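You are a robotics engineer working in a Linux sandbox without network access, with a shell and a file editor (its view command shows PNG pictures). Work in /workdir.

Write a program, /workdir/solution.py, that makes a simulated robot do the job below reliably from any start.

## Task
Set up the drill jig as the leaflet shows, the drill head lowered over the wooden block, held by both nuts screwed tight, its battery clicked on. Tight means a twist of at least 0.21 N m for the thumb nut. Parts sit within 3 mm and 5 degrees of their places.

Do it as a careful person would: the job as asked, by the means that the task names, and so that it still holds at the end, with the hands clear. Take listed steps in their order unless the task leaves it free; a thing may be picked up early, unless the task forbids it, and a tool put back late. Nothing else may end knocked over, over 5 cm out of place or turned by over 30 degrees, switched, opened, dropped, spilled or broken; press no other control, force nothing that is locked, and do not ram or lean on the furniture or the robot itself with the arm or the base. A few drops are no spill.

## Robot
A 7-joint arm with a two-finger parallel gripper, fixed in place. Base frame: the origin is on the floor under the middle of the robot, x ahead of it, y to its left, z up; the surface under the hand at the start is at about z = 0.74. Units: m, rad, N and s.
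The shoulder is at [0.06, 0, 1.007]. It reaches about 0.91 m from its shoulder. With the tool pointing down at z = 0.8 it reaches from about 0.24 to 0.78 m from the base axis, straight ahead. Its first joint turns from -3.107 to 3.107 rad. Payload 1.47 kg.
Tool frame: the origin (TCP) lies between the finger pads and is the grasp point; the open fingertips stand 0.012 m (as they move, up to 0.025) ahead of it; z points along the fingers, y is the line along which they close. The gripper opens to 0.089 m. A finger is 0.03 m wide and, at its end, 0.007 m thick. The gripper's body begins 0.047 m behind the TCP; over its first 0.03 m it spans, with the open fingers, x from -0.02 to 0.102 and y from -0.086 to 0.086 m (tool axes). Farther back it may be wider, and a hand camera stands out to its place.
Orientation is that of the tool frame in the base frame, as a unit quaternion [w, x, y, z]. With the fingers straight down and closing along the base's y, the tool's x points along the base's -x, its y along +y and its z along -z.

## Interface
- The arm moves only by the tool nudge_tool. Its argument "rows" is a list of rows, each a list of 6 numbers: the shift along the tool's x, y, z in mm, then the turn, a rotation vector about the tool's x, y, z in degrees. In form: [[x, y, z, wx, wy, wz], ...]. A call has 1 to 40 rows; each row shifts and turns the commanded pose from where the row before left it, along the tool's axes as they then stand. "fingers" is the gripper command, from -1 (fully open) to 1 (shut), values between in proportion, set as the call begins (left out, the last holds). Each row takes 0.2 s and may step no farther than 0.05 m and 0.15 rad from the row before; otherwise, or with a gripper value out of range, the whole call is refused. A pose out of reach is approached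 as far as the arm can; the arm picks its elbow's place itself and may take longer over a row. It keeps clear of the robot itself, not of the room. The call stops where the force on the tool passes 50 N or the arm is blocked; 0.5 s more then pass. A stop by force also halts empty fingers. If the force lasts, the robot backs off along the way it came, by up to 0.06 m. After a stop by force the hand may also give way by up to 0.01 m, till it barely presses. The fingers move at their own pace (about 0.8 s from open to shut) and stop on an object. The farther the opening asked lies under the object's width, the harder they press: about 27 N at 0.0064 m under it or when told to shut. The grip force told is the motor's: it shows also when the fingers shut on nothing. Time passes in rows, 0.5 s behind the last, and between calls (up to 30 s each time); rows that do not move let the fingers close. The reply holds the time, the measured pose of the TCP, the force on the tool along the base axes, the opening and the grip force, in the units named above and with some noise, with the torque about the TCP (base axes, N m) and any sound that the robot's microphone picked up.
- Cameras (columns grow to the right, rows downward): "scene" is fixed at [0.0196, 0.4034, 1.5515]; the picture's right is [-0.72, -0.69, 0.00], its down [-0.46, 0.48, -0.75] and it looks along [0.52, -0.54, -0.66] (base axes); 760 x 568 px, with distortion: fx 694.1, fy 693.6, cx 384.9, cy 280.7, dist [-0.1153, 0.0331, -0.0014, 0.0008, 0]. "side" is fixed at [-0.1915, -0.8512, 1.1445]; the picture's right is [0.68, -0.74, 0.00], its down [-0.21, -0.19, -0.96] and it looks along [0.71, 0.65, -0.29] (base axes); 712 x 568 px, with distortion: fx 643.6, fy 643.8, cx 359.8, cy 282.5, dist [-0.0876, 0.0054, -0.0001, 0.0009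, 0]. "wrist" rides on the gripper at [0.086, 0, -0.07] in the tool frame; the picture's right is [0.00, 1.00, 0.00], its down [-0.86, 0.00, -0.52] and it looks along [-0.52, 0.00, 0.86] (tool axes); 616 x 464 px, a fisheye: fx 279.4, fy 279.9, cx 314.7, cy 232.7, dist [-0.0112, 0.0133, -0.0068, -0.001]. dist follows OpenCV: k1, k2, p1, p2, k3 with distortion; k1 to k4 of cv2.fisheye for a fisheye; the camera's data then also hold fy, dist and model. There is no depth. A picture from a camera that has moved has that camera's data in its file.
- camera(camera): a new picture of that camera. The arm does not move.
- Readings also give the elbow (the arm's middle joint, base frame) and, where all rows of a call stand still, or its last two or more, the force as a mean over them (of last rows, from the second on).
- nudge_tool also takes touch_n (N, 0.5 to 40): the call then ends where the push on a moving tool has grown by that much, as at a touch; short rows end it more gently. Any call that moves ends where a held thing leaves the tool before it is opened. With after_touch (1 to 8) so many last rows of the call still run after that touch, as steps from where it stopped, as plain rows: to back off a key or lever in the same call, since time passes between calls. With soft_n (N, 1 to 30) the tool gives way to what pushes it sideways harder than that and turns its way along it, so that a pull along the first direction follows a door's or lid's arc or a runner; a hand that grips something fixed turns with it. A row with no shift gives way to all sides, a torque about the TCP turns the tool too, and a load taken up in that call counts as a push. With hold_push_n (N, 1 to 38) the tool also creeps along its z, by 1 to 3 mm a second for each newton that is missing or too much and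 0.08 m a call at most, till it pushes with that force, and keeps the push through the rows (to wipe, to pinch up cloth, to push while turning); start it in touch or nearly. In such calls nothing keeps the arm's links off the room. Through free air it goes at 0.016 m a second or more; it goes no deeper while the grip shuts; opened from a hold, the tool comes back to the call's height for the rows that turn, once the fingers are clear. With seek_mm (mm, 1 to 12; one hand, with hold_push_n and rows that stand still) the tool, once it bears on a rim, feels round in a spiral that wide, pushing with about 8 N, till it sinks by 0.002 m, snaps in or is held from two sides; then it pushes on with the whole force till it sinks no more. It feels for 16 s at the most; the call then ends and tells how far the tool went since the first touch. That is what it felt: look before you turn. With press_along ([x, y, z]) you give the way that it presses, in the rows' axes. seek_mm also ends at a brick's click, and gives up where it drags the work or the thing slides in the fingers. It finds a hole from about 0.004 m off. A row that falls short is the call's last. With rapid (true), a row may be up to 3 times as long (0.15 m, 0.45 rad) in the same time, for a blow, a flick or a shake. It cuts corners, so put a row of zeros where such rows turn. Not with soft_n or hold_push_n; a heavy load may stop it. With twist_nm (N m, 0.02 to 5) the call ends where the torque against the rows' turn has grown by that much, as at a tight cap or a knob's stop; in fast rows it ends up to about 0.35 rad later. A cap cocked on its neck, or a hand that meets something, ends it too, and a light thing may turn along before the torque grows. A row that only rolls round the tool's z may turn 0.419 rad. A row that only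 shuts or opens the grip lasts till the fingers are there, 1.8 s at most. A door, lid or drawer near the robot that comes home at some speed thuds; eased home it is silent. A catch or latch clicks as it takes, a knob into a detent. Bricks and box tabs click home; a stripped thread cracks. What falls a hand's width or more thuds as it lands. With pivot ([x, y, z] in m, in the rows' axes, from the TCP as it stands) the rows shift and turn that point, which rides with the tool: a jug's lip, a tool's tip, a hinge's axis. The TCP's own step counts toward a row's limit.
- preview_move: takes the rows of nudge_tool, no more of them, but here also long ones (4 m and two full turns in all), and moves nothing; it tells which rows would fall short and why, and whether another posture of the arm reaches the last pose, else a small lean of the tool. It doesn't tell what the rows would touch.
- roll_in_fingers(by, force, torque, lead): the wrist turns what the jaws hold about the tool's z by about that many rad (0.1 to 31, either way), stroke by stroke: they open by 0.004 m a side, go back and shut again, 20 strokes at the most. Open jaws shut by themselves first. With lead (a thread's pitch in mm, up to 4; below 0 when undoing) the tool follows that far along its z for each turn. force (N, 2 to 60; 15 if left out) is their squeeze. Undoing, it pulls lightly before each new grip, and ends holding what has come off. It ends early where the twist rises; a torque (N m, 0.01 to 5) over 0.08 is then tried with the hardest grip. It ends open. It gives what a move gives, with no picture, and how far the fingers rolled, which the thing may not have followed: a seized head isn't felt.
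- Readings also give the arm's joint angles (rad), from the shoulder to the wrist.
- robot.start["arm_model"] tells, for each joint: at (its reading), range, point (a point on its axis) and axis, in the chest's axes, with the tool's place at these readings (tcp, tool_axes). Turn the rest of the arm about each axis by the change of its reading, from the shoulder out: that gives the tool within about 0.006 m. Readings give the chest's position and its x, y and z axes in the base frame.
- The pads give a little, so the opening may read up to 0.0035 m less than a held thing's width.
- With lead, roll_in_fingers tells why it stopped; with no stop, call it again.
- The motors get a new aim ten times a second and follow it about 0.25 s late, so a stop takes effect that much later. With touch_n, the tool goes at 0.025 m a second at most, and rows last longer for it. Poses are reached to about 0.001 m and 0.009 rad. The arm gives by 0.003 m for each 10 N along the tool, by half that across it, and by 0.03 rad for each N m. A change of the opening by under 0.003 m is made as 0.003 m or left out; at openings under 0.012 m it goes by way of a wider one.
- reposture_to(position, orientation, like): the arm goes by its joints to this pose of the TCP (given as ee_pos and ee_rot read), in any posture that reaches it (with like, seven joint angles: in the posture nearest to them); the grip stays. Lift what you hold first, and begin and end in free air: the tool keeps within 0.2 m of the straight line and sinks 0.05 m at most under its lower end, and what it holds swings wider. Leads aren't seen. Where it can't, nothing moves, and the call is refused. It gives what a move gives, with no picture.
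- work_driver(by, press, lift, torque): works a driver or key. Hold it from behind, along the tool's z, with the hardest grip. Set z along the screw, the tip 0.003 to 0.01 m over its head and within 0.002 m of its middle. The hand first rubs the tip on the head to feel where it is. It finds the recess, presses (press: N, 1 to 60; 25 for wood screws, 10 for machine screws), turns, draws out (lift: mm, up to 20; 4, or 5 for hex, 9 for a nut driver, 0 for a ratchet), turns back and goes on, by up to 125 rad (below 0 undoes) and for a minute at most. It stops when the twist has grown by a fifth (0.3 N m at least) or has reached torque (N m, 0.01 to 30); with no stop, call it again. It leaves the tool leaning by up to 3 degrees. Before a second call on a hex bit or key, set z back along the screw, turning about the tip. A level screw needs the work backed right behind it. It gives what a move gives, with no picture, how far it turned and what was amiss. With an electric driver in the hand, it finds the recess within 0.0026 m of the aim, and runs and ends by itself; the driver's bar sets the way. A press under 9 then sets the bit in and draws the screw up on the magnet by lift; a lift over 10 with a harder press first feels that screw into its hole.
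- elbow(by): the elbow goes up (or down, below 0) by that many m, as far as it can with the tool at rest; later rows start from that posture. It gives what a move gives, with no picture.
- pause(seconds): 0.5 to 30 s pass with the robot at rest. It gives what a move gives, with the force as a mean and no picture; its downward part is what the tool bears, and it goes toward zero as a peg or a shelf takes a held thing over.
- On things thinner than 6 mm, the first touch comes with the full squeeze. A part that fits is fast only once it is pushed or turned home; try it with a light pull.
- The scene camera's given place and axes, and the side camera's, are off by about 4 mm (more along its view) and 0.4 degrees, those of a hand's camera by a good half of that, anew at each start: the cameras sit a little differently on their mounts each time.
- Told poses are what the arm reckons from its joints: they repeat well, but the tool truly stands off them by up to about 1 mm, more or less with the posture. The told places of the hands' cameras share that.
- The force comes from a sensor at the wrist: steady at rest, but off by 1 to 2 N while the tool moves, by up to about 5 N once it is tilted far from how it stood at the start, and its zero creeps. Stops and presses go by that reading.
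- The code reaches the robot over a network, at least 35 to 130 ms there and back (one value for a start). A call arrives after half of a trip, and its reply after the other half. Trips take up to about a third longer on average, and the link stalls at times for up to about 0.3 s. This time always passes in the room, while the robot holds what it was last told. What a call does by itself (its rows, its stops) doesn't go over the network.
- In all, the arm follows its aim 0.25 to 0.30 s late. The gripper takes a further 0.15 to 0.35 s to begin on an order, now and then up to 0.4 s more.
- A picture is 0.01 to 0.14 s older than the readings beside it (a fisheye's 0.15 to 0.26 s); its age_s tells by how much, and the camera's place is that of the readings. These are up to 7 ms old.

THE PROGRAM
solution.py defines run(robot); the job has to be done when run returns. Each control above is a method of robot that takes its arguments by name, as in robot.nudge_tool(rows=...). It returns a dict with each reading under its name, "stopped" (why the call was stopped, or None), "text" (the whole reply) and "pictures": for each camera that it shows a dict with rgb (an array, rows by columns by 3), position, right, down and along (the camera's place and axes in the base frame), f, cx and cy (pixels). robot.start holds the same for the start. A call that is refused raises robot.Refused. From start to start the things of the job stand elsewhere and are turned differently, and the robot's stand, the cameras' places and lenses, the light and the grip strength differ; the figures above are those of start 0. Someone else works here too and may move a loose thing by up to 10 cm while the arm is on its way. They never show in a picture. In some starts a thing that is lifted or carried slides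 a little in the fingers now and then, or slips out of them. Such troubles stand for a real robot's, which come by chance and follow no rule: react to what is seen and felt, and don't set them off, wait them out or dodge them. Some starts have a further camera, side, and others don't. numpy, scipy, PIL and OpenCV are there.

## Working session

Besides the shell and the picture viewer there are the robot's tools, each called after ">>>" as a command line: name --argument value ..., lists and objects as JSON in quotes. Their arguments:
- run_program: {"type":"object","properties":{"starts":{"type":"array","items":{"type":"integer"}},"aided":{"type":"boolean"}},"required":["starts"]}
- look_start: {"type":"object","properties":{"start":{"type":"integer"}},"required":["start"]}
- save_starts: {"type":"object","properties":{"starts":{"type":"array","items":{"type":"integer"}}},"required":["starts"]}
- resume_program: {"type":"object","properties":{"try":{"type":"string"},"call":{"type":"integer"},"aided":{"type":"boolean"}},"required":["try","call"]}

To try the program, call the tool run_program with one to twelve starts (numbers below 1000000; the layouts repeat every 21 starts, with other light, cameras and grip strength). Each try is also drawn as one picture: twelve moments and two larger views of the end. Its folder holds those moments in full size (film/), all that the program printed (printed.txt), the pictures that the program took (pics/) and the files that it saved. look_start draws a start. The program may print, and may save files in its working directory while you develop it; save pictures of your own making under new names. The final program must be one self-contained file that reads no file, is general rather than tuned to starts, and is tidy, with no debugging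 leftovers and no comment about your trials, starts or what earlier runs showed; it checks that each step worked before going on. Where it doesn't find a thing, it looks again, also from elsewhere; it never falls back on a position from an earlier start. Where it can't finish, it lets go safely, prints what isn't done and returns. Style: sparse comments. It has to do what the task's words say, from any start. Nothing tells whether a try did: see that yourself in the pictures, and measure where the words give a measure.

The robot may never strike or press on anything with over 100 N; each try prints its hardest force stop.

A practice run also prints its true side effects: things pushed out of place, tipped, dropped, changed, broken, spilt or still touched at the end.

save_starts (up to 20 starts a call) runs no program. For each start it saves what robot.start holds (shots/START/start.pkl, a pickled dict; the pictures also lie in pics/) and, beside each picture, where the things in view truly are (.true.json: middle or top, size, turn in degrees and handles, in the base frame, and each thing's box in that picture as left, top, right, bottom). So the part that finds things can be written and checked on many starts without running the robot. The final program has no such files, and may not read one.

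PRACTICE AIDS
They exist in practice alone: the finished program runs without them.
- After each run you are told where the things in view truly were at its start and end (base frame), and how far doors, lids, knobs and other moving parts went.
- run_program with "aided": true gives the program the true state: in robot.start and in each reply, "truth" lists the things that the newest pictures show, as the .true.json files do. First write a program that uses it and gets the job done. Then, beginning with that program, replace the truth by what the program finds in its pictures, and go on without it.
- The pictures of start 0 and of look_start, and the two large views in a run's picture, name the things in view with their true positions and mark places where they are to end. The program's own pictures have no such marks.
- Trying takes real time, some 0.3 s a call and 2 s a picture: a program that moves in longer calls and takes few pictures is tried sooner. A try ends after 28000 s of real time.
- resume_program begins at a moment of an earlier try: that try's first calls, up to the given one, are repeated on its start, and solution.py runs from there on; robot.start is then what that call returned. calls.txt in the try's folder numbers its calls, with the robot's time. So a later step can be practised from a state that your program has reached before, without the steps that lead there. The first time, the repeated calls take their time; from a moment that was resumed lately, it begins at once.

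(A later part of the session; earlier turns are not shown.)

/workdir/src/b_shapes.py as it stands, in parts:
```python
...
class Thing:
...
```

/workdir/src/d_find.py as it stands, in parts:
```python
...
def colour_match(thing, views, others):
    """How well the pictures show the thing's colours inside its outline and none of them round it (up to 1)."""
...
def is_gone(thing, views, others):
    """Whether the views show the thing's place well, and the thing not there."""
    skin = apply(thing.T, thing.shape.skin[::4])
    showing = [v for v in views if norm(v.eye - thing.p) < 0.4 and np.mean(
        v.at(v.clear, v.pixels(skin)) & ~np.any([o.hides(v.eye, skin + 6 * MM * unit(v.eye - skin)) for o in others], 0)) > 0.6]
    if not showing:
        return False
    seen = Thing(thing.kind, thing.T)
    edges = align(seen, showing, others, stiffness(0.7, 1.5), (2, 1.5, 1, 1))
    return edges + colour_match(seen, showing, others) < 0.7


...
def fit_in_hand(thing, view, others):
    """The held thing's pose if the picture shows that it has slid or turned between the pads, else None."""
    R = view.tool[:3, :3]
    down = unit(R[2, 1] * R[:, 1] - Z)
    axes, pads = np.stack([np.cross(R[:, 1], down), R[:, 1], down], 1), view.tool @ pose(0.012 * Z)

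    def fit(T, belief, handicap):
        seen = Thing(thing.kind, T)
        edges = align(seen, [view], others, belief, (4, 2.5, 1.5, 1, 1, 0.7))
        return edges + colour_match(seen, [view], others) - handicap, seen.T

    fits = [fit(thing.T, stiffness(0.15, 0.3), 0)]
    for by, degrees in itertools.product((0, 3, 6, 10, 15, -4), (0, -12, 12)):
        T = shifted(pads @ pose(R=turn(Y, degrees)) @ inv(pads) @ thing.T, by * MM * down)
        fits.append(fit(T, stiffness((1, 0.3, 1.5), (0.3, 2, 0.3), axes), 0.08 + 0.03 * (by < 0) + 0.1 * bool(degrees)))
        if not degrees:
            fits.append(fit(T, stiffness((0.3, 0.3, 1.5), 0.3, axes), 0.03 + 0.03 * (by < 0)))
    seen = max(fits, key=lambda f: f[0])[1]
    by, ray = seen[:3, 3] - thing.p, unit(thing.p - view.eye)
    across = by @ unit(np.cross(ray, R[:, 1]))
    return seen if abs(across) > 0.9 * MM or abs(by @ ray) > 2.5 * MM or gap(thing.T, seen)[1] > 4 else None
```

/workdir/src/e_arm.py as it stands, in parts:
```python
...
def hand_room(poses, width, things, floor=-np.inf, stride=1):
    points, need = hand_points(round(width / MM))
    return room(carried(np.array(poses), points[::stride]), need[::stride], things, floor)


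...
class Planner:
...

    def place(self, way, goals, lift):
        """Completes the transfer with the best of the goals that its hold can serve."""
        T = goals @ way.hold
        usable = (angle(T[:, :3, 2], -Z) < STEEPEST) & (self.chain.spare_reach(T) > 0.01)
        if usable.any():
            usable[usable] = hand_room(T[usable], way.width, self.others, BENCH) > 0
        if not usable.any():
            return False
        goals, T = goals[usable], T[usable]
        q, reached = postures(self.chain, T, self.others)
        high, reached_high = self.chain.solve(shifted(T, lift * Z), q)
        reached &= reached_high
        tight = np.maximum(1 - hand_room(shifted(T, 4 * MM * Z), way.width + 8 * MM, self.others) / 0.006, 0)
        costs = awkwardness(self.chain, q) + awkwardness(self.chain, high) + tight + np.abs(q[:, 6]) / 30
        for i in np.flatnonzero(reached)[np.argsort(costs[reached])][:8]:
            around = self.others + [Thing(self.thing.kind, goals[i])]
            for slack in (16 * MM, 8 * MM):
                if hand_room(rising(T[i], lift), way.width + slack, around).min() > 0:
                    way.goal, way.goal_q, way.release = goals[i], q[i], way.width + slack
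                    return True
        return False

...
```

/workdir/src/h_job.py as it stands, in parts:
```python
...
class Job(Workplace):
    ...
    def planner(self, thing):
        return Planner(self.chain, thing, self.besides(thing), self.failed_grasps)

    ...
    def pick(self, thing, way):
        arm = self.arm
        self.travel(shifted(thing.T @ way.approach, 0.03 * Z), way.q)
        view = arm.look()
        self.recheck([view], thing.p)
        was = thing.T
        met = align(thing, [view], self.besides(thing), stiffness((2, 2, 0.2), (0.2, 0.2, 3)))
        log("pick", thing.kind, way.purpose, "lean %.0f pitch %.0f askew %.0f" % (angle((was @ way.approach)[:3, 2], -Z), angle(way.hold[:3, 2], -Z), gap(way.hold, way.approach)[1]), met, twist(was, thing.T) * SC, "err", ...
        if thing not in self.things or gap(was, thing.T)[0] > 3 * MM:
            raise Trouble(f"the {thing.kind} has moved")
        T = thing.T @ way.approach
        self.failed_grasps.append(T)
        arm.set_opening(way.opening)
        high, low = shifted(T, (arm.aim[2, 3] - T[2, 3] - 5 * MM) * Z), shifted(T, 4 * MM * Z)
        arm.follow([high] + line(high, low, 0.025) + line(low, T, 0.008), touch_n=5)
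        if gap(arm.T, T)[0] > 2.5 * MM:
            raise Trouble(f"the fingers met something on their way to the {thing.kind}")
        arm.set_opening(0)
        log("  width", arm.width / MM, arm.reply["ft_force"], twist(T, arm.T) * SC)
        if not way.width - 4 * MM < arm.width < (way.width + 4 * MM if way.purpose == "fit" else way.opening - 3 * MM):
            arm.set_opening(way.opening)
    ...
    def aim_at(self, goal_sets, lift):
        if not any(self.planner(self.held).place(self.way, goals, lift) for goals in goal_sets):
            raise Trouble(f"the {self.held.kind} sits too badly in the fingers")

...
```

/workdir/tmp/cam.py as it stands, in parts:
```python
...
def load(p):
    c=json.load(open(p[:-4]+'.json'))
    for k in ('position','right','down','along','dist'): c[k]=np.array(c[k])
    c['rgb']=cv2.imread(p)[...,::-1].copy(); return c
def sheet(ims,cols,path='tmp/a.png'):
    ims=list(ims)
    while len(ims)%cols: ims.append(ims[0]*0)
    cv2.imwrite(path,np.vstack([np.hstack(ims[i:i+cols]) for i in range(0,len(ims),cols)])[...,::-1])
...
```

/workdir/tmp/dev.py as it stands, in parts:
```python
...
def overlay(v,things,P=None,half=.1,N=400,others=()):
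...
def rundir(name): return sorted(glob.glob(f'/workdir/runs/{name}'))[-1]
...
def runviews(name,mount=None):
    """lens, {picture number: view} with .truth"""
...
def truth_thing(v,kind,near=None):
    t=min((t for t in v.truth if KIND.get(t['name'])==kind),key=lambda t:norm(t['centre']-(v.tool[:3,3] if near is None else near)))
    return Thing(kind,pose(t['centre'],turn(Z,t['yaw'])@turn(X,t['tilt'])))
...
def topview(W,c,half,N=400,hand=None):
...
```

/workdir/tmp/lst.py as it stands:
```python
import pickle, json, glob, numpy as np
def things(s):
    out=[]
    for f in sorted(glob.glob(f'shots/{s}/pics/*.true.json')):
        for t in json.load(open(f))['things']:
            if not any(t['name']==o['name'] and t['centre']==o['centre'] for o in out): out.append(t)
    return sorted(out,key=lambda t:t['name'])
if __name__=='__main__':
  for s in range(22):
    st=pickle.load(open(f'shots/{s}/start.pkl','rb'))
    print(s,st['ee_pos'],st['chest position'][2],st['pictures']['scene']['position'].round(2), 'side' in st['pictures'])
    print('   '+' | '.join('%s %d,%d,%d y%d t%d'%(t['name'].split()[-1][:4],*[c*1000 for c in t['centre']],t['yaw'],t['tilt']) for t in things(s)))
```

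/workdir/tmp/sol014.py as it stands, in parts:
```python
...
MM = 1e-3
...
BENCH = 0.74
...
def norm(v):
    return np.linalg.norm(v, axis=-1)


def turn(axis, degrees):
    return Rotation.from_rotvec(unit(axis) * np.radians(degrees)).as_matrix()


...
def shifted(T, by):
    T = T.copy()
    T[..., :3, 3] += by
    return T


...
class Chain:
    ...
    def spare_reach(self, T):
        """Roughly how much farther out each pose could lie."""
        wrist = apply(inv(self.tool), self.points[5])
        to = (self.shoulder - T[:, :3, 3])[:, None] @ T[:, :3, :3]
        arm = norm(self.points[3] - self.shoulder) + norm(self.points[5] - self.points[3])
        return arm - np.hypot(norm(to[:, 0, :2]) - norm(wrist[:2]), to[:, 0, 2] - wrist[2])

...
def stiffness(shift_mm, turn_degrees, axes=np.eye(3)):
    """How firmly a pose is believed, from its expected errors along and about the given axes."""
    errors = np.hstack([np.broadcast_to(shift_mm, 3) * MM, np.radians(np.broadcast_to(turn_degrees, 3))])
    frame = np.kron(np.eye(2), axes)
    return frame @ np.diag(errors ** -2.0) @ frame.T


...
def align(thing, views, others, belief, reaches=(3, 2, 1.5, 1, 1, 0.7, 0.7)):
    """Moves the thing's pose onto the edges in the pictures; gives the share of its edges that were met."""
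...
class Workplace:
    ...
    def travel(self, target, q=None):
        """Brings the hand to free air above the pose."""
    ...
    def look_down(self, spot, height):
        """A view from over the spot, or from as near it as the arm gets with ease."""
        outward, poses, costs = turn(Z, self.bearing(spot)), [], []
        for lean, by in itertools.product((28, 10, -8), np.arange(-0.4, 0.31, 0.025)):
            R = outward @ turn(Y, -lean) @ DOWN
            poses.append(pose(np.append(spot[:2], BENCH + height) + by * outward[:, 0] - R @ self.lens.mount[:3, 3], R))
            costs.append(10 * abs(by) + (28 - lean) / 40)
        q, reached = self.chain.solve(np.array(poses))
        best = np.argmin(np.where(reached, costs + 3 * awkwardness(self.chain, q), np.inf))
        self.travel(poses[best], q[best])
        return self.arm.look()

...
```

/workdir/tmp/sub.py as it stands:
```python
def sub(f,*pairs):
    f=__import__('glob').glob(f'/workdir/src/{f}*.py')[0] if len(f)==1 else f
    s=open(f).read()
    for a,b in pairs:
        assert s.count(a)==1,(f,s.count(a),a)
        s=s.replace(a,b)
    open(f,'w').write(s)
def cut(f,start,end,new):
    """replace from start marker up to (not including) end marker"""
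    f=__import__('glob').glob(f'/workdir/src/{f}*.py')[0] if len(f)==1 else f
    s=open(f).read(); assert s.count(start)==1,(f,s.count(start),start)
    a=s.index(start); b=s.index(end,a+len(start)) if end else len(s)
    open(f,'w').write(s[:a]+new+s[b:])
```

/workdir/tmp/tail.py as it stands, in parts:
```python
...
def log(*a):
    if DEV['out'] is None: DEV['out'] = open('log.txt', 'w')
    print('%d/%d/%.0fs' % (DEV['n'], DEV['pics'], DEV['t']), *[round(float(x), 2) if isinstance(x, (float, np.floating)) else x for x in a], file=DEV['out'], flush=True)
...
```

```bash
cd /workdir && sed -n '/^9[0-9]\//p;/^1[0-7][0-9]\//p;/^3[3-9][0-9]\//p;/^4[0-2][0-9]\//p' runs/016_start35/log.txt | cut -c1-180; echo; sed -n '/^1[12][0-9]\//p' runs/016_start36/log.txt | cut -c1-200
```

```text
98/22/192s inspect board 1.49 [ 0.5   0.76 -0.35 -0.67  2.7   0.02] err [ 0.1  1.9 -0.1]
101/23/198s pick board fit lean 8 pitch 8 askew 0 0.28 [ 0.36 -0.34 -0.58  0.12 -0.02 -0.26] err [0.5 1.6 1. ]
104/23/204s   width 50.4 [-0.5, 0.1, 0.5] [ 0.23  0.46 -0.26 -0.27  0.1  -0.04]
105/23/206s TROUBLE the board sits too badly in the fingers
111/23/217s   down True [ 0.27 -0.35 25.86  0.21  0.05  0.14] [0.1, 0.1, 0.1]
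120/25/227s inspect board 1.67 [-0.5  -0.93 -5.94 -0.19 -0.03 -0.14] err [-0.3 -0.2 -0. ]
123/26/230s pick board fit lean 8 pitch 8 askew 0 0.75 [-0.03  0.7  -0.21  0.24  0.12  0.  ] err [-0.3  0.5 -0.2]
126/26/237s   width 50.1 [0.2, 0.7, -0.2] [ 0.64 -0.22  0.05  0.17  0.07 -0.17]
133/27/246s   held err [ 0.9  1.1 -0.7]
136/27/254s   down False [-0.11  0.45 -0.13  0.02 -0.04  0.02] [0.0, 0.5, -0.6]
140/28/258s   seated 1.61 [-0.21  0.33 -0.63  0.05 -0.46 -0.32] -true [0.1 1.1 0.2] [1.61 1.59 1.16 1.09 1.15 1.12 1.13 1.04 0.93 0.88]
147/30/267s inspect block 1.57 [ 1.49  0.56  0.85  0.02 -0.    0.14] err [0.2 0.3 1.1]
150/31/270s pick block fit lean 15 pitch 15 askew 0 0.64 [ 0.2   0.25 -0.69 -0.05  0.01 -0.02] err [0.4 0.5 0.4]
153/31/278s   width 50.1 [-0.4, 0.1, 0.6] [-0.1  -0.52  0.12  0.21 -0.04  0.02]
157/31/282s STOP reposture_to the held thing left the tool; the commanded pose is now the measured one
157/31/282s TROUBLE the held thing left the tool
168/34/295s search block [(array([469.67, 257.1 , 750.28]), 1.53, array([-0.3,  0.1,  1.3]))]
174/36/302s inspect block 1.67 [ 0.28  0.39 -0.44  0.   -0.01  0.05] err [-0.   0.5  0.8]
177/37/306s pick block fit lean 15 pitch 15 askew 0 0.83 [ 0.25 -0.07 -0.64 -0.1   0.05 -0.17] err [0.2 0.4 0.2]
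335/64/574s inspect washer 1.44 [ -0.33   0.3   -0.87 -22.1   17.92  40.1 ] err [ 1.   0.5 -0. ]
338/65/579s pick washer fit lean 3 pitch 38 askew 0 0.54 [-0.01 -0.47 -0.    0.   -0.01  0.62] err [ 1.   0.1 -0. ]
341/65/586s   width 21.2 [0.6, 0.9, 1.1] [ 0.23  0.73  0.62 -0.06 -0.04  0.07]
342/65/588s TROUBLE stopped in row 5: the held thing left the tool
354/68/602s search washer [(array([ 510.17, -430.82,  756.4 ]), 1.5, array([1.2, 1.2, 0.4]))]
360/70/610s inspect washer 1.43 [  0.11  -0.19   0.56 -25.05  11.62  42.06] err [1.3 1.  1. ]
363/71/615s pick washer fit lean 5 pitch 30 askew 0 0.54 [ 0.13 -0.57 -0.05 -0.04 -0.06 -1.51] err [1.4 0.4 0.9]
366/71/622s   width 21.2 [-0.1, 0.7, 0.3] [-0.27 -0.26 -0.04 -0.08  0.11  0.08]
372/72/630s   held err [-0.7  0.1 -0. ]
375/72/635s   down True [-0.31  0.18 14.14 -0.21  0.06 -0.04] [0.2, 0.7, -0.5]
377/72/638s   down True [-0.21 -0.22 14.24 -0.1   0.08  0.03] [0.4, 0.7, -0.7]
378/72/641s STOP nudge_tool stopped in row 4: it sank and bears again, or is held from two sides; the commanded pose is now the measured one
378/72/641s   SEEK stopped in row 4: it sank and bears again, or is held from t [-1.01 -0.72 -2.76 -0.36 -0.47  0.78]
378/72/641s   down False [ 0.    0.   -2.76 -0.36 -0.47  0.78] [0.9, 0.5, 0.1]
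382/73/645s   seated 1.54 [-0.67  0.48 -0.66  0.44 -0.71  0.  ] -true [0.7 0.3 0.9] [1.54 1.13 0.8  0.66 0.46 0.29 0.1 ]
390/75/654s inspect nut 1.6 [-0.64  0.06 -2.27  0.01 -0.   -0.  ] err [ 1.6  1.2 -1. ]
393/76/658s pick nut fit lean 0 pitch 0 askew 0 0.54 [-0.79 -0.47 -0.03 -0.02 -0.05 -0.  ] err [ 0.8  0.7 -0. ]
396/76/664s   width 30.0 [-0.2, -0.4, 0.4] [ 0.22 -0.01  0.09 -0.04 -0.05  0.  ]
400/76/670s STOP reposture_to the held thing left the tool; the commanded pose is now the measured one
400/76/670s SOUND heard thud
400/76/670s TROUBLE the held thing left the tool
413/79/685s search nut [(array([ 662.01, -152.38,  747.66]), 1.6, array([ 0. ,  1.6, -0.3]))]
423/81/698s inspect nut 1.53 [ 0.84 -0.64 -1.19  0.    0.    0.  ] err [ 0.8  1.  -1.5]
427/82/705s pick nut fit lean 0 pitch 0 askew 0 0.45 [ 0.07 -0.34 -0.04  0.01 -0.01 -0.  ] err [ 0.9  0.6 -0. ]

119/27/210s inspect block 1.72 [-0.37 -0.29  1.22 -0.55 -0.78  0.07] err [ 0.1 -0.5  0.3]
123/28/217s pick block fit lean 14 pitch 15 askew 0 0.77 [-0.29  0.47 -0.31  0.1   0.07  0.03] err [-0.2  0.   0.6]
126/28/225s   width 49.9 [-0.2, 0.4, 0.1] [-0.58 -0.63 -0.56 -0.03 -0.13 -0.01]
127/28/227s TROUBLE the block sits too badly in the fingers
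```

```bash
cd /workdir && export OMP_NUM_THREADS=1 OPENBLAS_NUM_THREADS=1 && cat src/b_shapes.py | sed -n '95,205p' && cat > tmp/gb.py <<'E'
from dev import *
ims=[]
for name,pics in (('016_start24',(89,99)),('016_start33',(74,))):
    lens,V=runviews(name)
    for pic,kind,T,O in pickle.load(open(rundir(name)+'/held.pkl','rb')):
        if pic in pics:
            v=V[pic]; O=[Thing(*o) for o in O]; t=Thing(kind,T); print([ (x['tilt'],x['yaw']) for x in v.truth if 'battery' in x['name']])
            s=fit_in_hand(t,v,O)
            ims+=[overlay(v,[],t.p,.06,420),overlay(v,[t],t.p,.06,420),overlay(v,[Thing(kind,s)],t.p,.06,420)]
cam.sheet(ims,3,'tmp/o.png')
E
python3 tmp/gb.py
```

```text
        self.low = np.min([p.centre - p.half for p in pieces], 0)
        self.high = np.max([p.centre + p.half for p in pieces], 0)
        self.radius = norm(np.maximum(-self.low, self.high))
        self.colours = sorted({p.colour for p in pieces if p.colour})
        self.skin = np.vstack([p.skin(np.clip(self.radius / 10, 3 * MM, 8 * MM)) for p in pieces])

    def distance(self, p):
        return np.min([piece.distance(p) for piece in self.pieces], 0)

    def hit(self, eye, rays, shrink=0.0):
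        return np.min([piece.hit(eye, rays, shrink) for piece in self.pieces], 0)

    def edges(self, eye, pitch):
        lines = [e for piece in self.pieces for e in piece.edges(eye, pitch)]
        lines += [circle(m[:3], m[3] / 2, pitch) for m in self.mouths]
        return np.vstack([p for p, _ in lines]), np.vstack([t for _, t in lines])


BOTH = (-1, 1)
POST, POST_TOP, PLATE = 78, 139.1, 16
PIN_HOLES = [(s * 35, -33) for s in BOTH]
LEAN = pose([0, -0.0965, 0], turn(X, 60.7))

SHAPES = {
    "jig": Shape(
        [Box(229.8, 129.8, (-PLATE, -0.4), "grey")]
        + [piece for s in BOTH for piece in (
            Rod(11.8, (-0.4, 113.6), "grey", s * POST), Rod(7.6, (113.6, POST_TOP), "grey", s * POST),
            Box((s * 26.1, s * 63.9), (26.1, 37.9), (-0.4, 25.4), "grey"),
            Box((s * 56.1, s * 63.9), (-11.9, 26.1), (-0.4, 25.4), "grey"))],
        [(x, y, -0.4, 8) for x, y in PIN_HOLES]),
    "stand": Shape([Box(200, 50, (0, 8), "blue")] + [Rod(22, (8, 80), "blue", s * POST) for s in BOTH]
                   + [Rod(8, (80, 91), "grey", s * POST) for s in BOTH]),
    "tray": Shape([Box(200, 44, (0, 8), "blue")] + [Box((x - 6, x + 6), 16, (8, 16), "blue") for x in (-75, -25)]),
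    "sleeve rack": Shape([Box(110, 46, (0, 8), "blue")]),
    "pin rack": Shape([Box(90, 40, (0, 18), "blue")]),
    "leaflet": Shape([Box(420, (0, 303), (-2, 0), "grey")]),
    "pin": Shape([Rod(7, (-24, -12), "brass"), Rod(13.8, (-12, 20), "brass"), Rod((13.8, 9), (20, 24), "brass")]),
    "board": Shape([Box(110, 50, 12, "brown")]),
    "block": Shape([Box(110, 50, 18, "wood")]),
    "sleeve": Shape([Rod(21.6, (-49.5, 49.5), "red")], [(0, 0, s * 49.5, 13.4) for s in BOTH]),
    "head": Shape(
        [Box(188, 30, (-7, 11), "grey"), Box(48.7, 46, (11, 66.6), "grey"), Rod(27.7, (-20, -7), "grey"),
         Rod(17.2, (-36.5, -20), "grey"), Rod(5, (-72, -36.5), "grey")]
        + [Box((s * 21.2, s * 24.4), 36, (66.6, 72), "grey") for s in BOTH],
        [(s * POST, 0, z, 13) for s in BOTH for z in (-7, 11)]),
    "washer": Shape([Rod(23, (-2.5, 2.5), "grey")], [(0, 0, s * 2.5, 9) for s in BOTH]),
    "nut": Shape([Rod(28.7, (-2.4, 8), "brass"), Rod(17, (-8, -2.4), "brass")], [(0, 0, s * 8, 8) for s in BOTH]),
    "battery": Shape([Box(38.7, 40.4, (-16.7, 5.6), "orange"), Box(38.7, 40.8, (5.6, 16.6), "grey")]),
}
RACKS = ("stand", "tray", "sleeve rack", "pin rack")
PARTS = {"sleeve": 2, "block": 1, "board": 1, "battery": 1, "head": 1, "nut": 2, "pin": 2, "washer": 2}
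ROUND, WOOD = ("pin", "sleeve", "washer", "nut"), ("board", "block")


class Thing:
    def __init__(self, kind, T):
        self.kind, self.shape, self.T = kind, SHAPES[kind], T
        self.fitted = False

    @property
    def p(self):
        return self.T[:3, 3]

    def local(self, points):
        return (points - self.p) @ self.T[:3, :3]

    def distance(self, points, far=0.03):
        """Signed distance of the points, capped at far."""
        p = self.local(points)
        near = ((p > self.shape.low - far) & (p < self.shape.high + far)).all(-1)
        out = np.full(p.shape[:-1], far)
        if near.any():
            out[near] = np.minimum(self.shape.distance(p[near]), far)
        return out

    def hides(self, eye, points, shrink=0.0):
        eye, rays = self.local(eye), (points - eye) @ self.T[:3, :3]
        near = norm(np.cross(unit(rays), eye)) < self.shape.radius + 0.005
        out = np.zeros(near.shape, bool)
        if near.any():
            out[near] = self.shape.hit(eye, rays[near], shrink) < 1
        return out


def fingertip(width):
    """How far the fingertips stand ahead of the TCP at this opening."""
    return np.sqrt(0.055 ** 2 - (width / 2 - 0.009) ** 2) - 0.030


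def hand_pieces(width):
    """The hand as (piece, pose in the tool frame, spacing of test points, room it needs)."""
    half, tip = width / 2 / MM, fingertip(width) / MM
    knee, knee_z = np.interp(half, (0, 22, 44.5), (54, 72, 87)), np.interp(half, (0, 22, 44.5), (-44, -50, -68))
    here, pieces = pose(), []
    for s in BOTH:
        pieces += [
            (Box(31, (s * half, s * (half + 7)), (tip - 42, tip)), here, 3.5, 0.5),
            (Box(20, (s * (half + 7), s * (half + 13.5)), (tip - 45, tip - 10)), here, 5, 1.5),
            (Box(29, (s * (half + 3), s * (half + 20)), (tip - 62, tip - 41)), here, 7, 3),
            (Box(22, (s * (half + 20), s * (half + 36)), (tip - 72, tip - 52)), here, 7, 3),
            (Box(14, (s * 45, s * knee), (knee_z - 16, knee_z + 12)), here, 8, 3)]
    for k in range(3):
        z = (-72 - 26 * k, -46 - 26 * k)
        pieces += [(Box((-23 - 5 * k, 33 + 2 * k), 92 - 15 * k, z), here, 10, 3.5), (Box((-17, 23), 102 - 6 * k, z), here, 10, 3.5)]
    return pieces + [
        (Box((-57, -32), 34, (-118, -81)), here, 6, 4),
        (Box(27, 25, 25), pose([0.092, 0, -0.0823], turn(Y, -31.2)), 4.5, 3),
        (Box(58, 10, 10), pose([0.060, 0, -0.1075], turn(Y, -31.2)), 4, 3),
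        (Box(20, (38, 54), (-175, -155)), here, 10, 4),
        (Rod(84, (-295, -124)), here, 14, 6)]
[(0, 90.0)]
[(0, 90.0)]Traceback (most recent call last):
  File "/workdir/tmp/gb.py", line 9, in <module>
    ims+=[overlay(v,[],t.p,.06,420),overlay(v,[t],t.p,.06,420),overlay(v,[Thing(kind,s)],t.p,.06,420)]
                                                               ~~~~~~~^^^^^^^^^^^^^^^^^^^^^^^^^^^^^^^
  File "/workdir/tmp/dev.py", line 31, in overlay
    for a in (v.outline(t,[o for o in others if o is not t],pitch=min(2.5,5/k))[1]-c)*k+np.array(sz)/2: cv2.circle(im,(int(round(a[0])),int(round(a[1]))),0,(0,255,255),-1)
              ~~~~~~~~~^^^^^^^^^^^^^^^^^^^^^^^^^^^^^^^^^^^^^^^^^^^^^^^^^^^^^^^^
  File "/workdir/src/c_view.py", line 109, in outline
    pitch = max(pitch * self.pixel_size(thing.p), thing.shape.radius / 45)
                                        ^^^^^^^
  File "/workdir/src/b_shapes.py", line 157, in p
    return self.T[:3, 3]
           ~~~~~~^^^^^^^
TypeError: 'NoneType' object is not subscriptable
```

View /workdir/tmp/o.png

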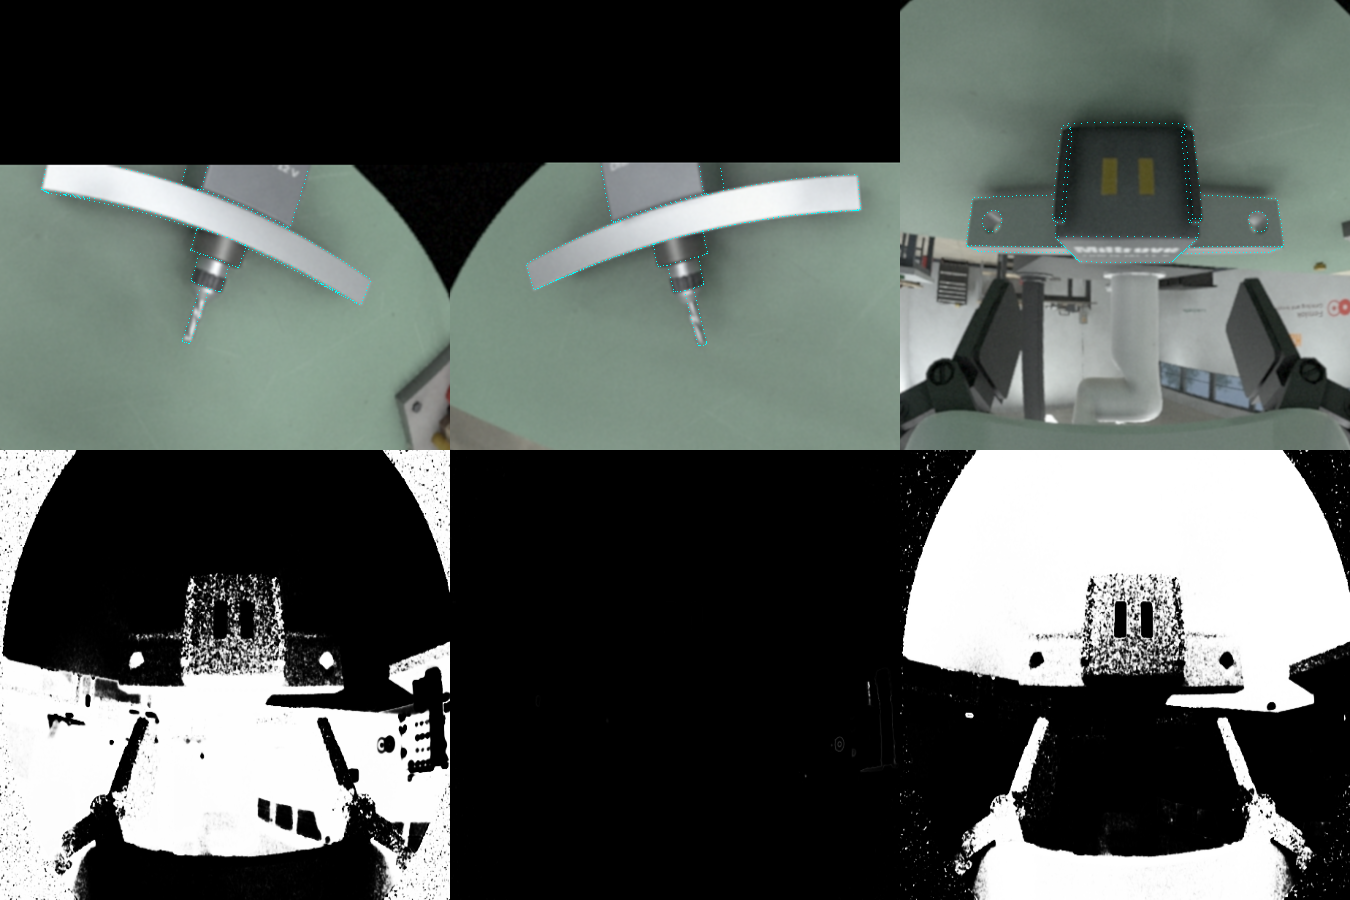

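```bash
cd /workdir && export OMP_NUM_THREADS=1 OPENBLAS_NUM_THREADS=1 && sed -i 's/s=fit_in_hand(t,v,O)/s=fit_in_hand(t,v,O); s=T if s is None else s/; s/,\.06,420/,.05,330/g' tmp/gb.py && python3 tmp/gb.py
```

```text
[(0, 90.0)]
[(0, 90.0)]
[(0, 90.0)]
```

View /workdir/tmp/o.png

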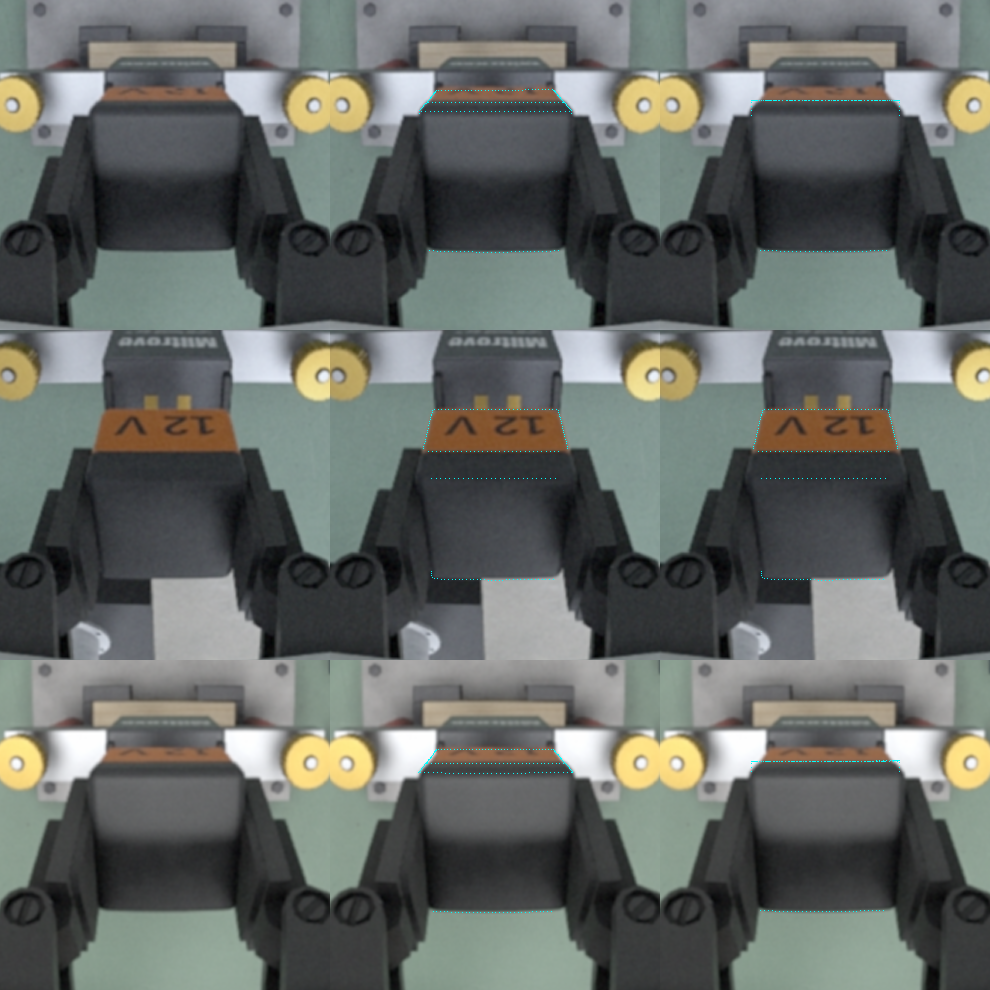

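```bash
cd /workdir && export OMP_NUM_THREADS=1 OPENBLAS_NUM_THREADS=1 && cat > tmp/gone.py <<'E'
"""edge and colour scores for true and displaced things in pick views"""
from dev import *
rng=np.random.default_rng(0)
R={}
for name in sys.argv[1:]:
    lens,V=runviews(name)
    W=[Thing(k,T) for k,T,f in pickle.load(open(rundir(name)+'/snaps.pkl','rb'))[0][2]]
    for l in open(rundir(name)+'/log.txt'):
        m=re.match(r'\d+/(\d+)/\S+ pick (\w+)',l)
        if not m: continue
        v=V[int(m[1])]; kind=m[2]
        try: tr=truth_thing(v,kind)
        except ValueError: continue
        t=min((w for w in W if w.kind==kind),key=lambda w:norm(w.p-tr.p))
        if norm(t.p-tr.p)>.004: continue
        O=[w for w in W if w is not t]
        t0=Thing(kind,t.T); align(t0,[v],O,stiffness(2,3))
        for case,d in (('true',0),('moved',.012),('moved',.03),('moved',.06)):
            s=Thing(kind,shifted(t0.T,turn(Z,rng.uniform(0,360))@X*d))
            e=align(s,[v],O,stiffness(.7,1.5),(2,1.5,1,1)); R.setdefault((kind,case),[]).append((e,colour_match(s,[v],O)))
for k in sorted(R):
    a=np.array(R[k]); print(k,len(a),'edges',np.percentile(a[:,0],[0,10,50,90,100]),'colour',np.percentile(a[:,1],[0,10,50,90,100]),'sum',np.percentile(a.sum(1),[0,10,50,90,100]))
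E
python3 tmp/gone.py $(cd runs; ls -d 016_* | head -5) > tmp/g1.txt & python3 tmp/gone.py $(cd runs; ls -d 016_* | tail -5) > tmp/g2.txt; wait; cat tmp/g1.txt tmp/g2.txt | sort
```

```text
('battery', 'moved') 12 edges [0.   0.   0.   0.21 0.25] colour [-0.19 -0.14 -0.    0.23  0.33] sum [-0.19 -0.13  0.    0.35  0.56]
('battery', 'moved') 12 edges [0.   0.   0.02 0.07 0.13] colour [-0.14 -0.12 -0.05  0.09  0.26] sum [-0.11 -0.1  -0.01  0.21  0.26]
('battery', 'true') 4 edges [0.47 0.53 0.66 0.7  0.71] colour [0.48 0.61 0.89 0.9  0.9 ] sum [0.96 1.14 1.56 1.59 1.6 ]
('battery', 'true') 4 edges [0.55 0.59 0.74 0.81 0.81] colour [0.47 0.55 0.83 0.95 0.95] sum [1.03 1.14 1.57 1.76 1.76]
('block', 'moved') 15 edges [0.   0.01 0.12 0.41 0.6 ] colour [-0.13 -0.06  0.25  0.63  0.74] sum [-0.1  -0.01  0.31  1.05  1.34]
('block', 'moved') 15 edges [0.01 0.03 0.11 0.26 0.32] colour [-0.23 -0.21  0.14  0.65  0.8 ] sum [-0.21 -0.06  0.23  0.91  1.02]
('block', 'true') 5 edges [0.79 0.82 0.88 0.89 0.9 ] colour [0.97 0.97 0.97 0.97 0.97] sum [1.76 1.79 1.85 1.86 1.86]
('block', 'true') 5 edges [0.8  0.8  0.85 0.93 0.93] colour [0.96 0.96 0.97 0.97 0.97] sum [1.76 1.77 1.82 1.89 1.9 ]
('board', 'moved') 12 edges [0.   0.   0.02 0.27 0.58] colour [-0.29 -0.27  0.09  0.57  0.78] sum [-0.28 -0.18  0.09  0.75  1.35]
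('board', 'moved') 15 edges [0.   0.   0.02 0.28 0.34] colour [-0.24 -0.15  0.12  0.65  0.74] sum [-0.17 -0.1   0.14  0.87  1.08]
('board', 'true') 4 edges [0.68 0.71 0.79 0.87 0.9 ] colour [0.95 0.95 0.96 0.97 0.97] sum [1.65 1.67 1.74 1.83 1.85]
('board', 'true') 5 edges [0.63 0.67 0.76 0.8  0.81] colour [0.95 0.95 0.97 0.97 0.97] sum [1.6  1.63 1.73 1.76 1.76]
('head', 'moved') 12 edges [0.02 0.03 0.08 0.23 0.3 ] colour [-0.04  0.04  0.19  0.72  0.81] sum [0.03 0.1  0.35 0.8  1.11]
('head', 'moved') 15 edges [0.02 0.03 0.09 0.12 0.13] colour [-0.04 -0.01  0.24  0.5   0.62] sum [-0.    0.06  0.34  0.59  0.74]
('head', 'true') 4 edges [0.57 0.58 0.63 0.68 0.69] colour [0.9  0.91 0.93 0.96 0.96] sum [1.49 1.51 1.56 1.62 1.64]
('head', 'true') 5 edges [0.55 0.56 0.59 0.62 0.63] colour [0.66 0.71 0.87 0.9  0.91] sum [1.26 1.29 1.46 1.52 1.53]
('nut', 'moved') 24 edges [0.   0.   0.04 0.09 0.12] colour [-0.17 -0.13 -0.    0.21  0.25] sum [-0.12 -0.1   0.    0.3   0.37]
('nut', 'moved') 27 edges [0.   0.   0.04 0.13 0.16] colour [-0.16 -0.12  0.    0.24  0.28] sum [-0.11 -0.09  0.    0.34  0.41]
('nut', 'true') 8 edges [0.59 0.61 0.64 0.77 0.9 ] colour [0.94 0.94 0.95 0.96 0.96] sum [1.54 1.55 1.59 1.71 1.84]
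('nut', 'true') 9 edges [0.64 0.65 0.68 0.73 0.85] colour [0.82 0.92 0.95 0.97 0.97] sum [1.59 1.6  1.64 1.65 1.67]
('pin', 'moved') 30 edges [0.   0.   0.02 0.07 0.17] colour [-0.25 -0.17 -0.    0.12  0.38] sum [-0.2  -0.1   0.    0.16  0.55]
('pin', 'moved') 30 edges [0.   0.   0.05 0.1  0.13] colour [-0.24 -0.2  -0.    0.    0.3 ] sum [-0.18 -0.11  0.    0.08  0.42]
('pin', 'true') 10 edges [0.62 0.7  0.78 0.8  0.8 ] colour [0.92 0.92 0.93 0.95 0.95] sum [1.56 1.64 1.71 1.73 1.74]
('pin', 'true') 10 edges [0.74 0.75 0.8  0.82 0.82] colour [0.92 0.93 0.94 0.94 0.95] sum [1.68 1.68 1.74 1.76 1.76]
('sleeve', 'moved') 30 edges [0.   0.   0.04 0.22 0.29] colour [-0.25 -0.18 -0.    0.53  0.58] sum [-0.14 -0.04  0.03  0.68  0.88]
('sleeve', 'moved') 33 edges [0.   0.   0.04 0.14 0.29] colour [-0.29 -0.22  0.    0.39  0.69] sum [-0.22 -0.14  0.01  0.47  0.89]
('sleeve', 'true') 10 edges [0.81 0.82 0.84 0.86 0.86] colour [0.94 0.94 0.94 0.95 0.95] sum [1.76 1.77 1.79 1.8  1.81]
('sleeve', 'true') 11 edges [0.74 0.79 0.84 0.85 0.85] colour [0.93 0.94 0.94 0.95 0.95] sum [1.69 1.73 1.77 1.79 1.79]
('washer', 'moved') 21 edges [0.   0.   0.02 0.09 0.12] colour [-0.02 -0.    0.    0.09  0.16] sum [-0.    0.    0.02  0.17  0.26]
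('washer', 'moved') 30 edges [0.   0.   0.04 0.08 0.17] colour [-0.1  -0.    0.    0.12  0.15] sum [-0.    0.    0.04  0.2   0.25]
('washer', 'true') 10 edges [0.   0.54 0.72 0.76 0.77] colour [-0.    0.7   0.82  0.87  0.88] sum [-0.    1.31  1.53  1.59  1.66]
('washer', 'true') 7 edges [0.5  0.54 0.72 0.8  0.82] colour [0.78 0.79 0.84 0.9  0.91] sum [1.4  1.45 1.5  1.63 1.65]
```

```bash
cd /workdir && export OMP_NUM_THREADS=1 OPENBLAS_NUM_THREADS=1 && cat > tmp/e1.py <<'E'
from sub import *
sub('d',("    return edges + colour_match(seen, showing, others) < 0.7","    return edges < 0.35 and edges + colour_match(seen, showing, others) < 0.7"),
 ("itertools.product((0, 3, 6, 10, 15, -4), (0, -12, 12))","itertools.product((0, 3, 6, 10, 15, -4), (0,) if thing.kind == \"battery\" else (0, -12, 12))"))
sub('h',("""        arm = self.arm
        self.travel(shifted(thing.T @ way.approach, 0.03 * Z), way.q)
""","""        arm = self.arm
        self.failed_grasps.append(thing.T @ way.approach)
        self.travel(shifted(thing.T @ way.approach, 0.03 * Z), way.q)
"""),("        self.failed_grasps.append(T)\n",""),
("""        if not any(self.planner(self.held).place(self.way, goals, lift) for goals in goal_sets):""",
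"""        if not any(self.planner(self.held).place(self.way, goals, lift, 1.2 * MM) for goals in goal_sets):"""))
sub('e',("def place(self, way, goals, lift):","def place(self, way, goals, lift, leeway=0.0):"),
("(self.chain.spare_reach(T) > 0.01)\n        if usable.any():\n            usable[usable] = hand_room(T[usable], way.width, self.others, BENCH) > 0","(self.chain.spare_reach(T) > 0.01 - leeway)\n        if usable.any():\n            usable[usable] = hand_room(T[usable], way.width, self.others, BENCH) > -leeway"),
("way.width + slack, around).min() > 0:","way.width + slack, around).min() > -leeway:"))
sub('g',("costs.append(10 * abs(by) + (28 - lean) / 40)","costs.append(10 * abs(by - 0.002 * (28 - lean)) + (28 - lean) / 40)"))
E
python3 tmp/e1.py; sed -n '/^2[0-9][0-9]\//p;/^3[0-3][0-9]\//p' runs/016_start36/log.txt | cut -c1-160 | grep -v -E "down|width"; cat > tmp/h15.py <<'E'
from dev import *
name='016_start36'
lens,V=runviews(name)
S=pickle.load(open(rundir(name)+'/snaps.pkl','rb'))
ims=[]
for s in (S[0],S[2]):
    W=[Thing(k,T) for k,T,f in s[2]]; h=[w for w in W if w.kind=='head'][0]
    ims.append(topview(W,h.p,.2,450)); print(h.T)
ims.append(overlay(V[S[3][1]-3],W,h.p,.15,450,W))
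cam.sheet(ims,3,'tmp/o.png')
E
python3 tmp/h15.py; ONLY=head python3 tmp/ksim.py 15
```

```text
200/40/331s inspect sleeve 1.6 [-0.5  -0.72  0.75  0.01  0.03  0.01] err [-0.1 -1.2  0.6]
204/41/336s pick sleeve fit lean 0 pitch 0 askew 0 0.75 [ 0.08  0.28  0.06 -0.17  0.03 -0.01] err [ 0.  -1.   0.6]
212/42/349s   held err [-0.5 -0.2  0.1]
220/43/366s   seated 1.74 [ 0.49 -0.06  0.69  0.01  0.11 -0.  ] -true [-1.  -0.8  0.5] [1.74 1.55 1.47 1.38 1.21 1.17 1.03 0.97 0.92 0.82 0.74 0.66]
228/45/376s inspect head 1.37 [ 1.29  0.7  -0.72  0.05  0.02 -0.03] err [0.1 0.2 0.1]
234/47/411s inspect nut 1.57 [ 0.02  0.14 -1.07  0.01 -0.   -0.  ] err [-1.4 -0.1  0. ]
237/48/418s pick nut fetch lean 8 pitch 8 askew 0 0.52 [ 1.02  0.33 -0.04 -0.04 -0.02 -0.  ] err [-0.4  0.2  0. ]
254/50/444s inspect head 1.37 [-0.21  0.06 -0.1  -0.01  0.    0.03] err [-0.1  0.3 -0. ]
260/52/481s inspect nut 1.49 [-0.03 -0.73 -0.37 -1.98  0.95 -1.64] err [-0.9 -1.4  0. ]
263/53/486s pick nut fetch lean 3 pitch 38 askew 0 0.46 [ 0.04  0.27  0.01  0.   -0.05  0.38] err [-0.8 -1.1  0. ]
281/55/513s inspect head 1.38 [ 0.05  0.12  0.05 -0.   -0.03 -0.01] err [-0.1  0.4  0.1]
287/57/550s inspect washer 1.51 [  0.11  -0.35  -0.35 -27.88  11.41  39.51] err [-0.6 -1.   0.6]
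293/59/586s inspect washer 1.58 [ 0.2  -0.27 -0.33 -0.    0.    0.  ] err [-0.9 -0.9  0.5]
296/60/591s pick washer fetch lean 0 pitch 0 askew 0 0.66 [0.23 0.57 0.02 0.02 0.02 0.  ] err [-0.7 -0.3  0.5]
317/62/623s inspect head 1.39 [-0.   -0.04 -0.26 -0.01  0.01 -0.  ] err [-0.1  0.4 -0.2]
323/64/660s inspect washer 1.52 [-0.1   0.14  0.05 -0.46  0.11 -0.35] err [-0.7 -0.8  0.6]
323/64/660s TROUBLE there is no way to take hold of the head
330/66/698s inspect head 1.37 [-0.02 -0.14  0.22  0.02  0.03  0.01] err [-0.1  0.2  0.3]
336/68/735s inspect washer 1.52 [ 0.1   0.04  0.02  0.58 -0.2   0.42] err [-0.6 -0.8  0.6]
336/68/735s TROUBLE there is no way to take hold of the head
[[ 0.31 -0.   -0.95  0.72]
 [-0.95  0.   -0.31 -0.52]
 [ 0.    1.   -0.    0.76]
 [ 0.    0.    0.    1.  ]]
[[ 0.31 -0.   -0.95  0.72]
 [-0.95  0.   -0.31 -0.52]
 [ 0.    1.   -0.    0.76]
 [ 0.    0.    0.    1.  ]]
15 [sp6 l30 [-0.9  1.4  0.   0.6  1.   1.  -1.8]] heaF:53/38/7 hea:45/45/0 JUMP[-0.2  0.1  0.   2.3  1.7  0.2 -1.8][-0.3 -0.1  0.   2.4  1.1  0.2 -1.2]
```

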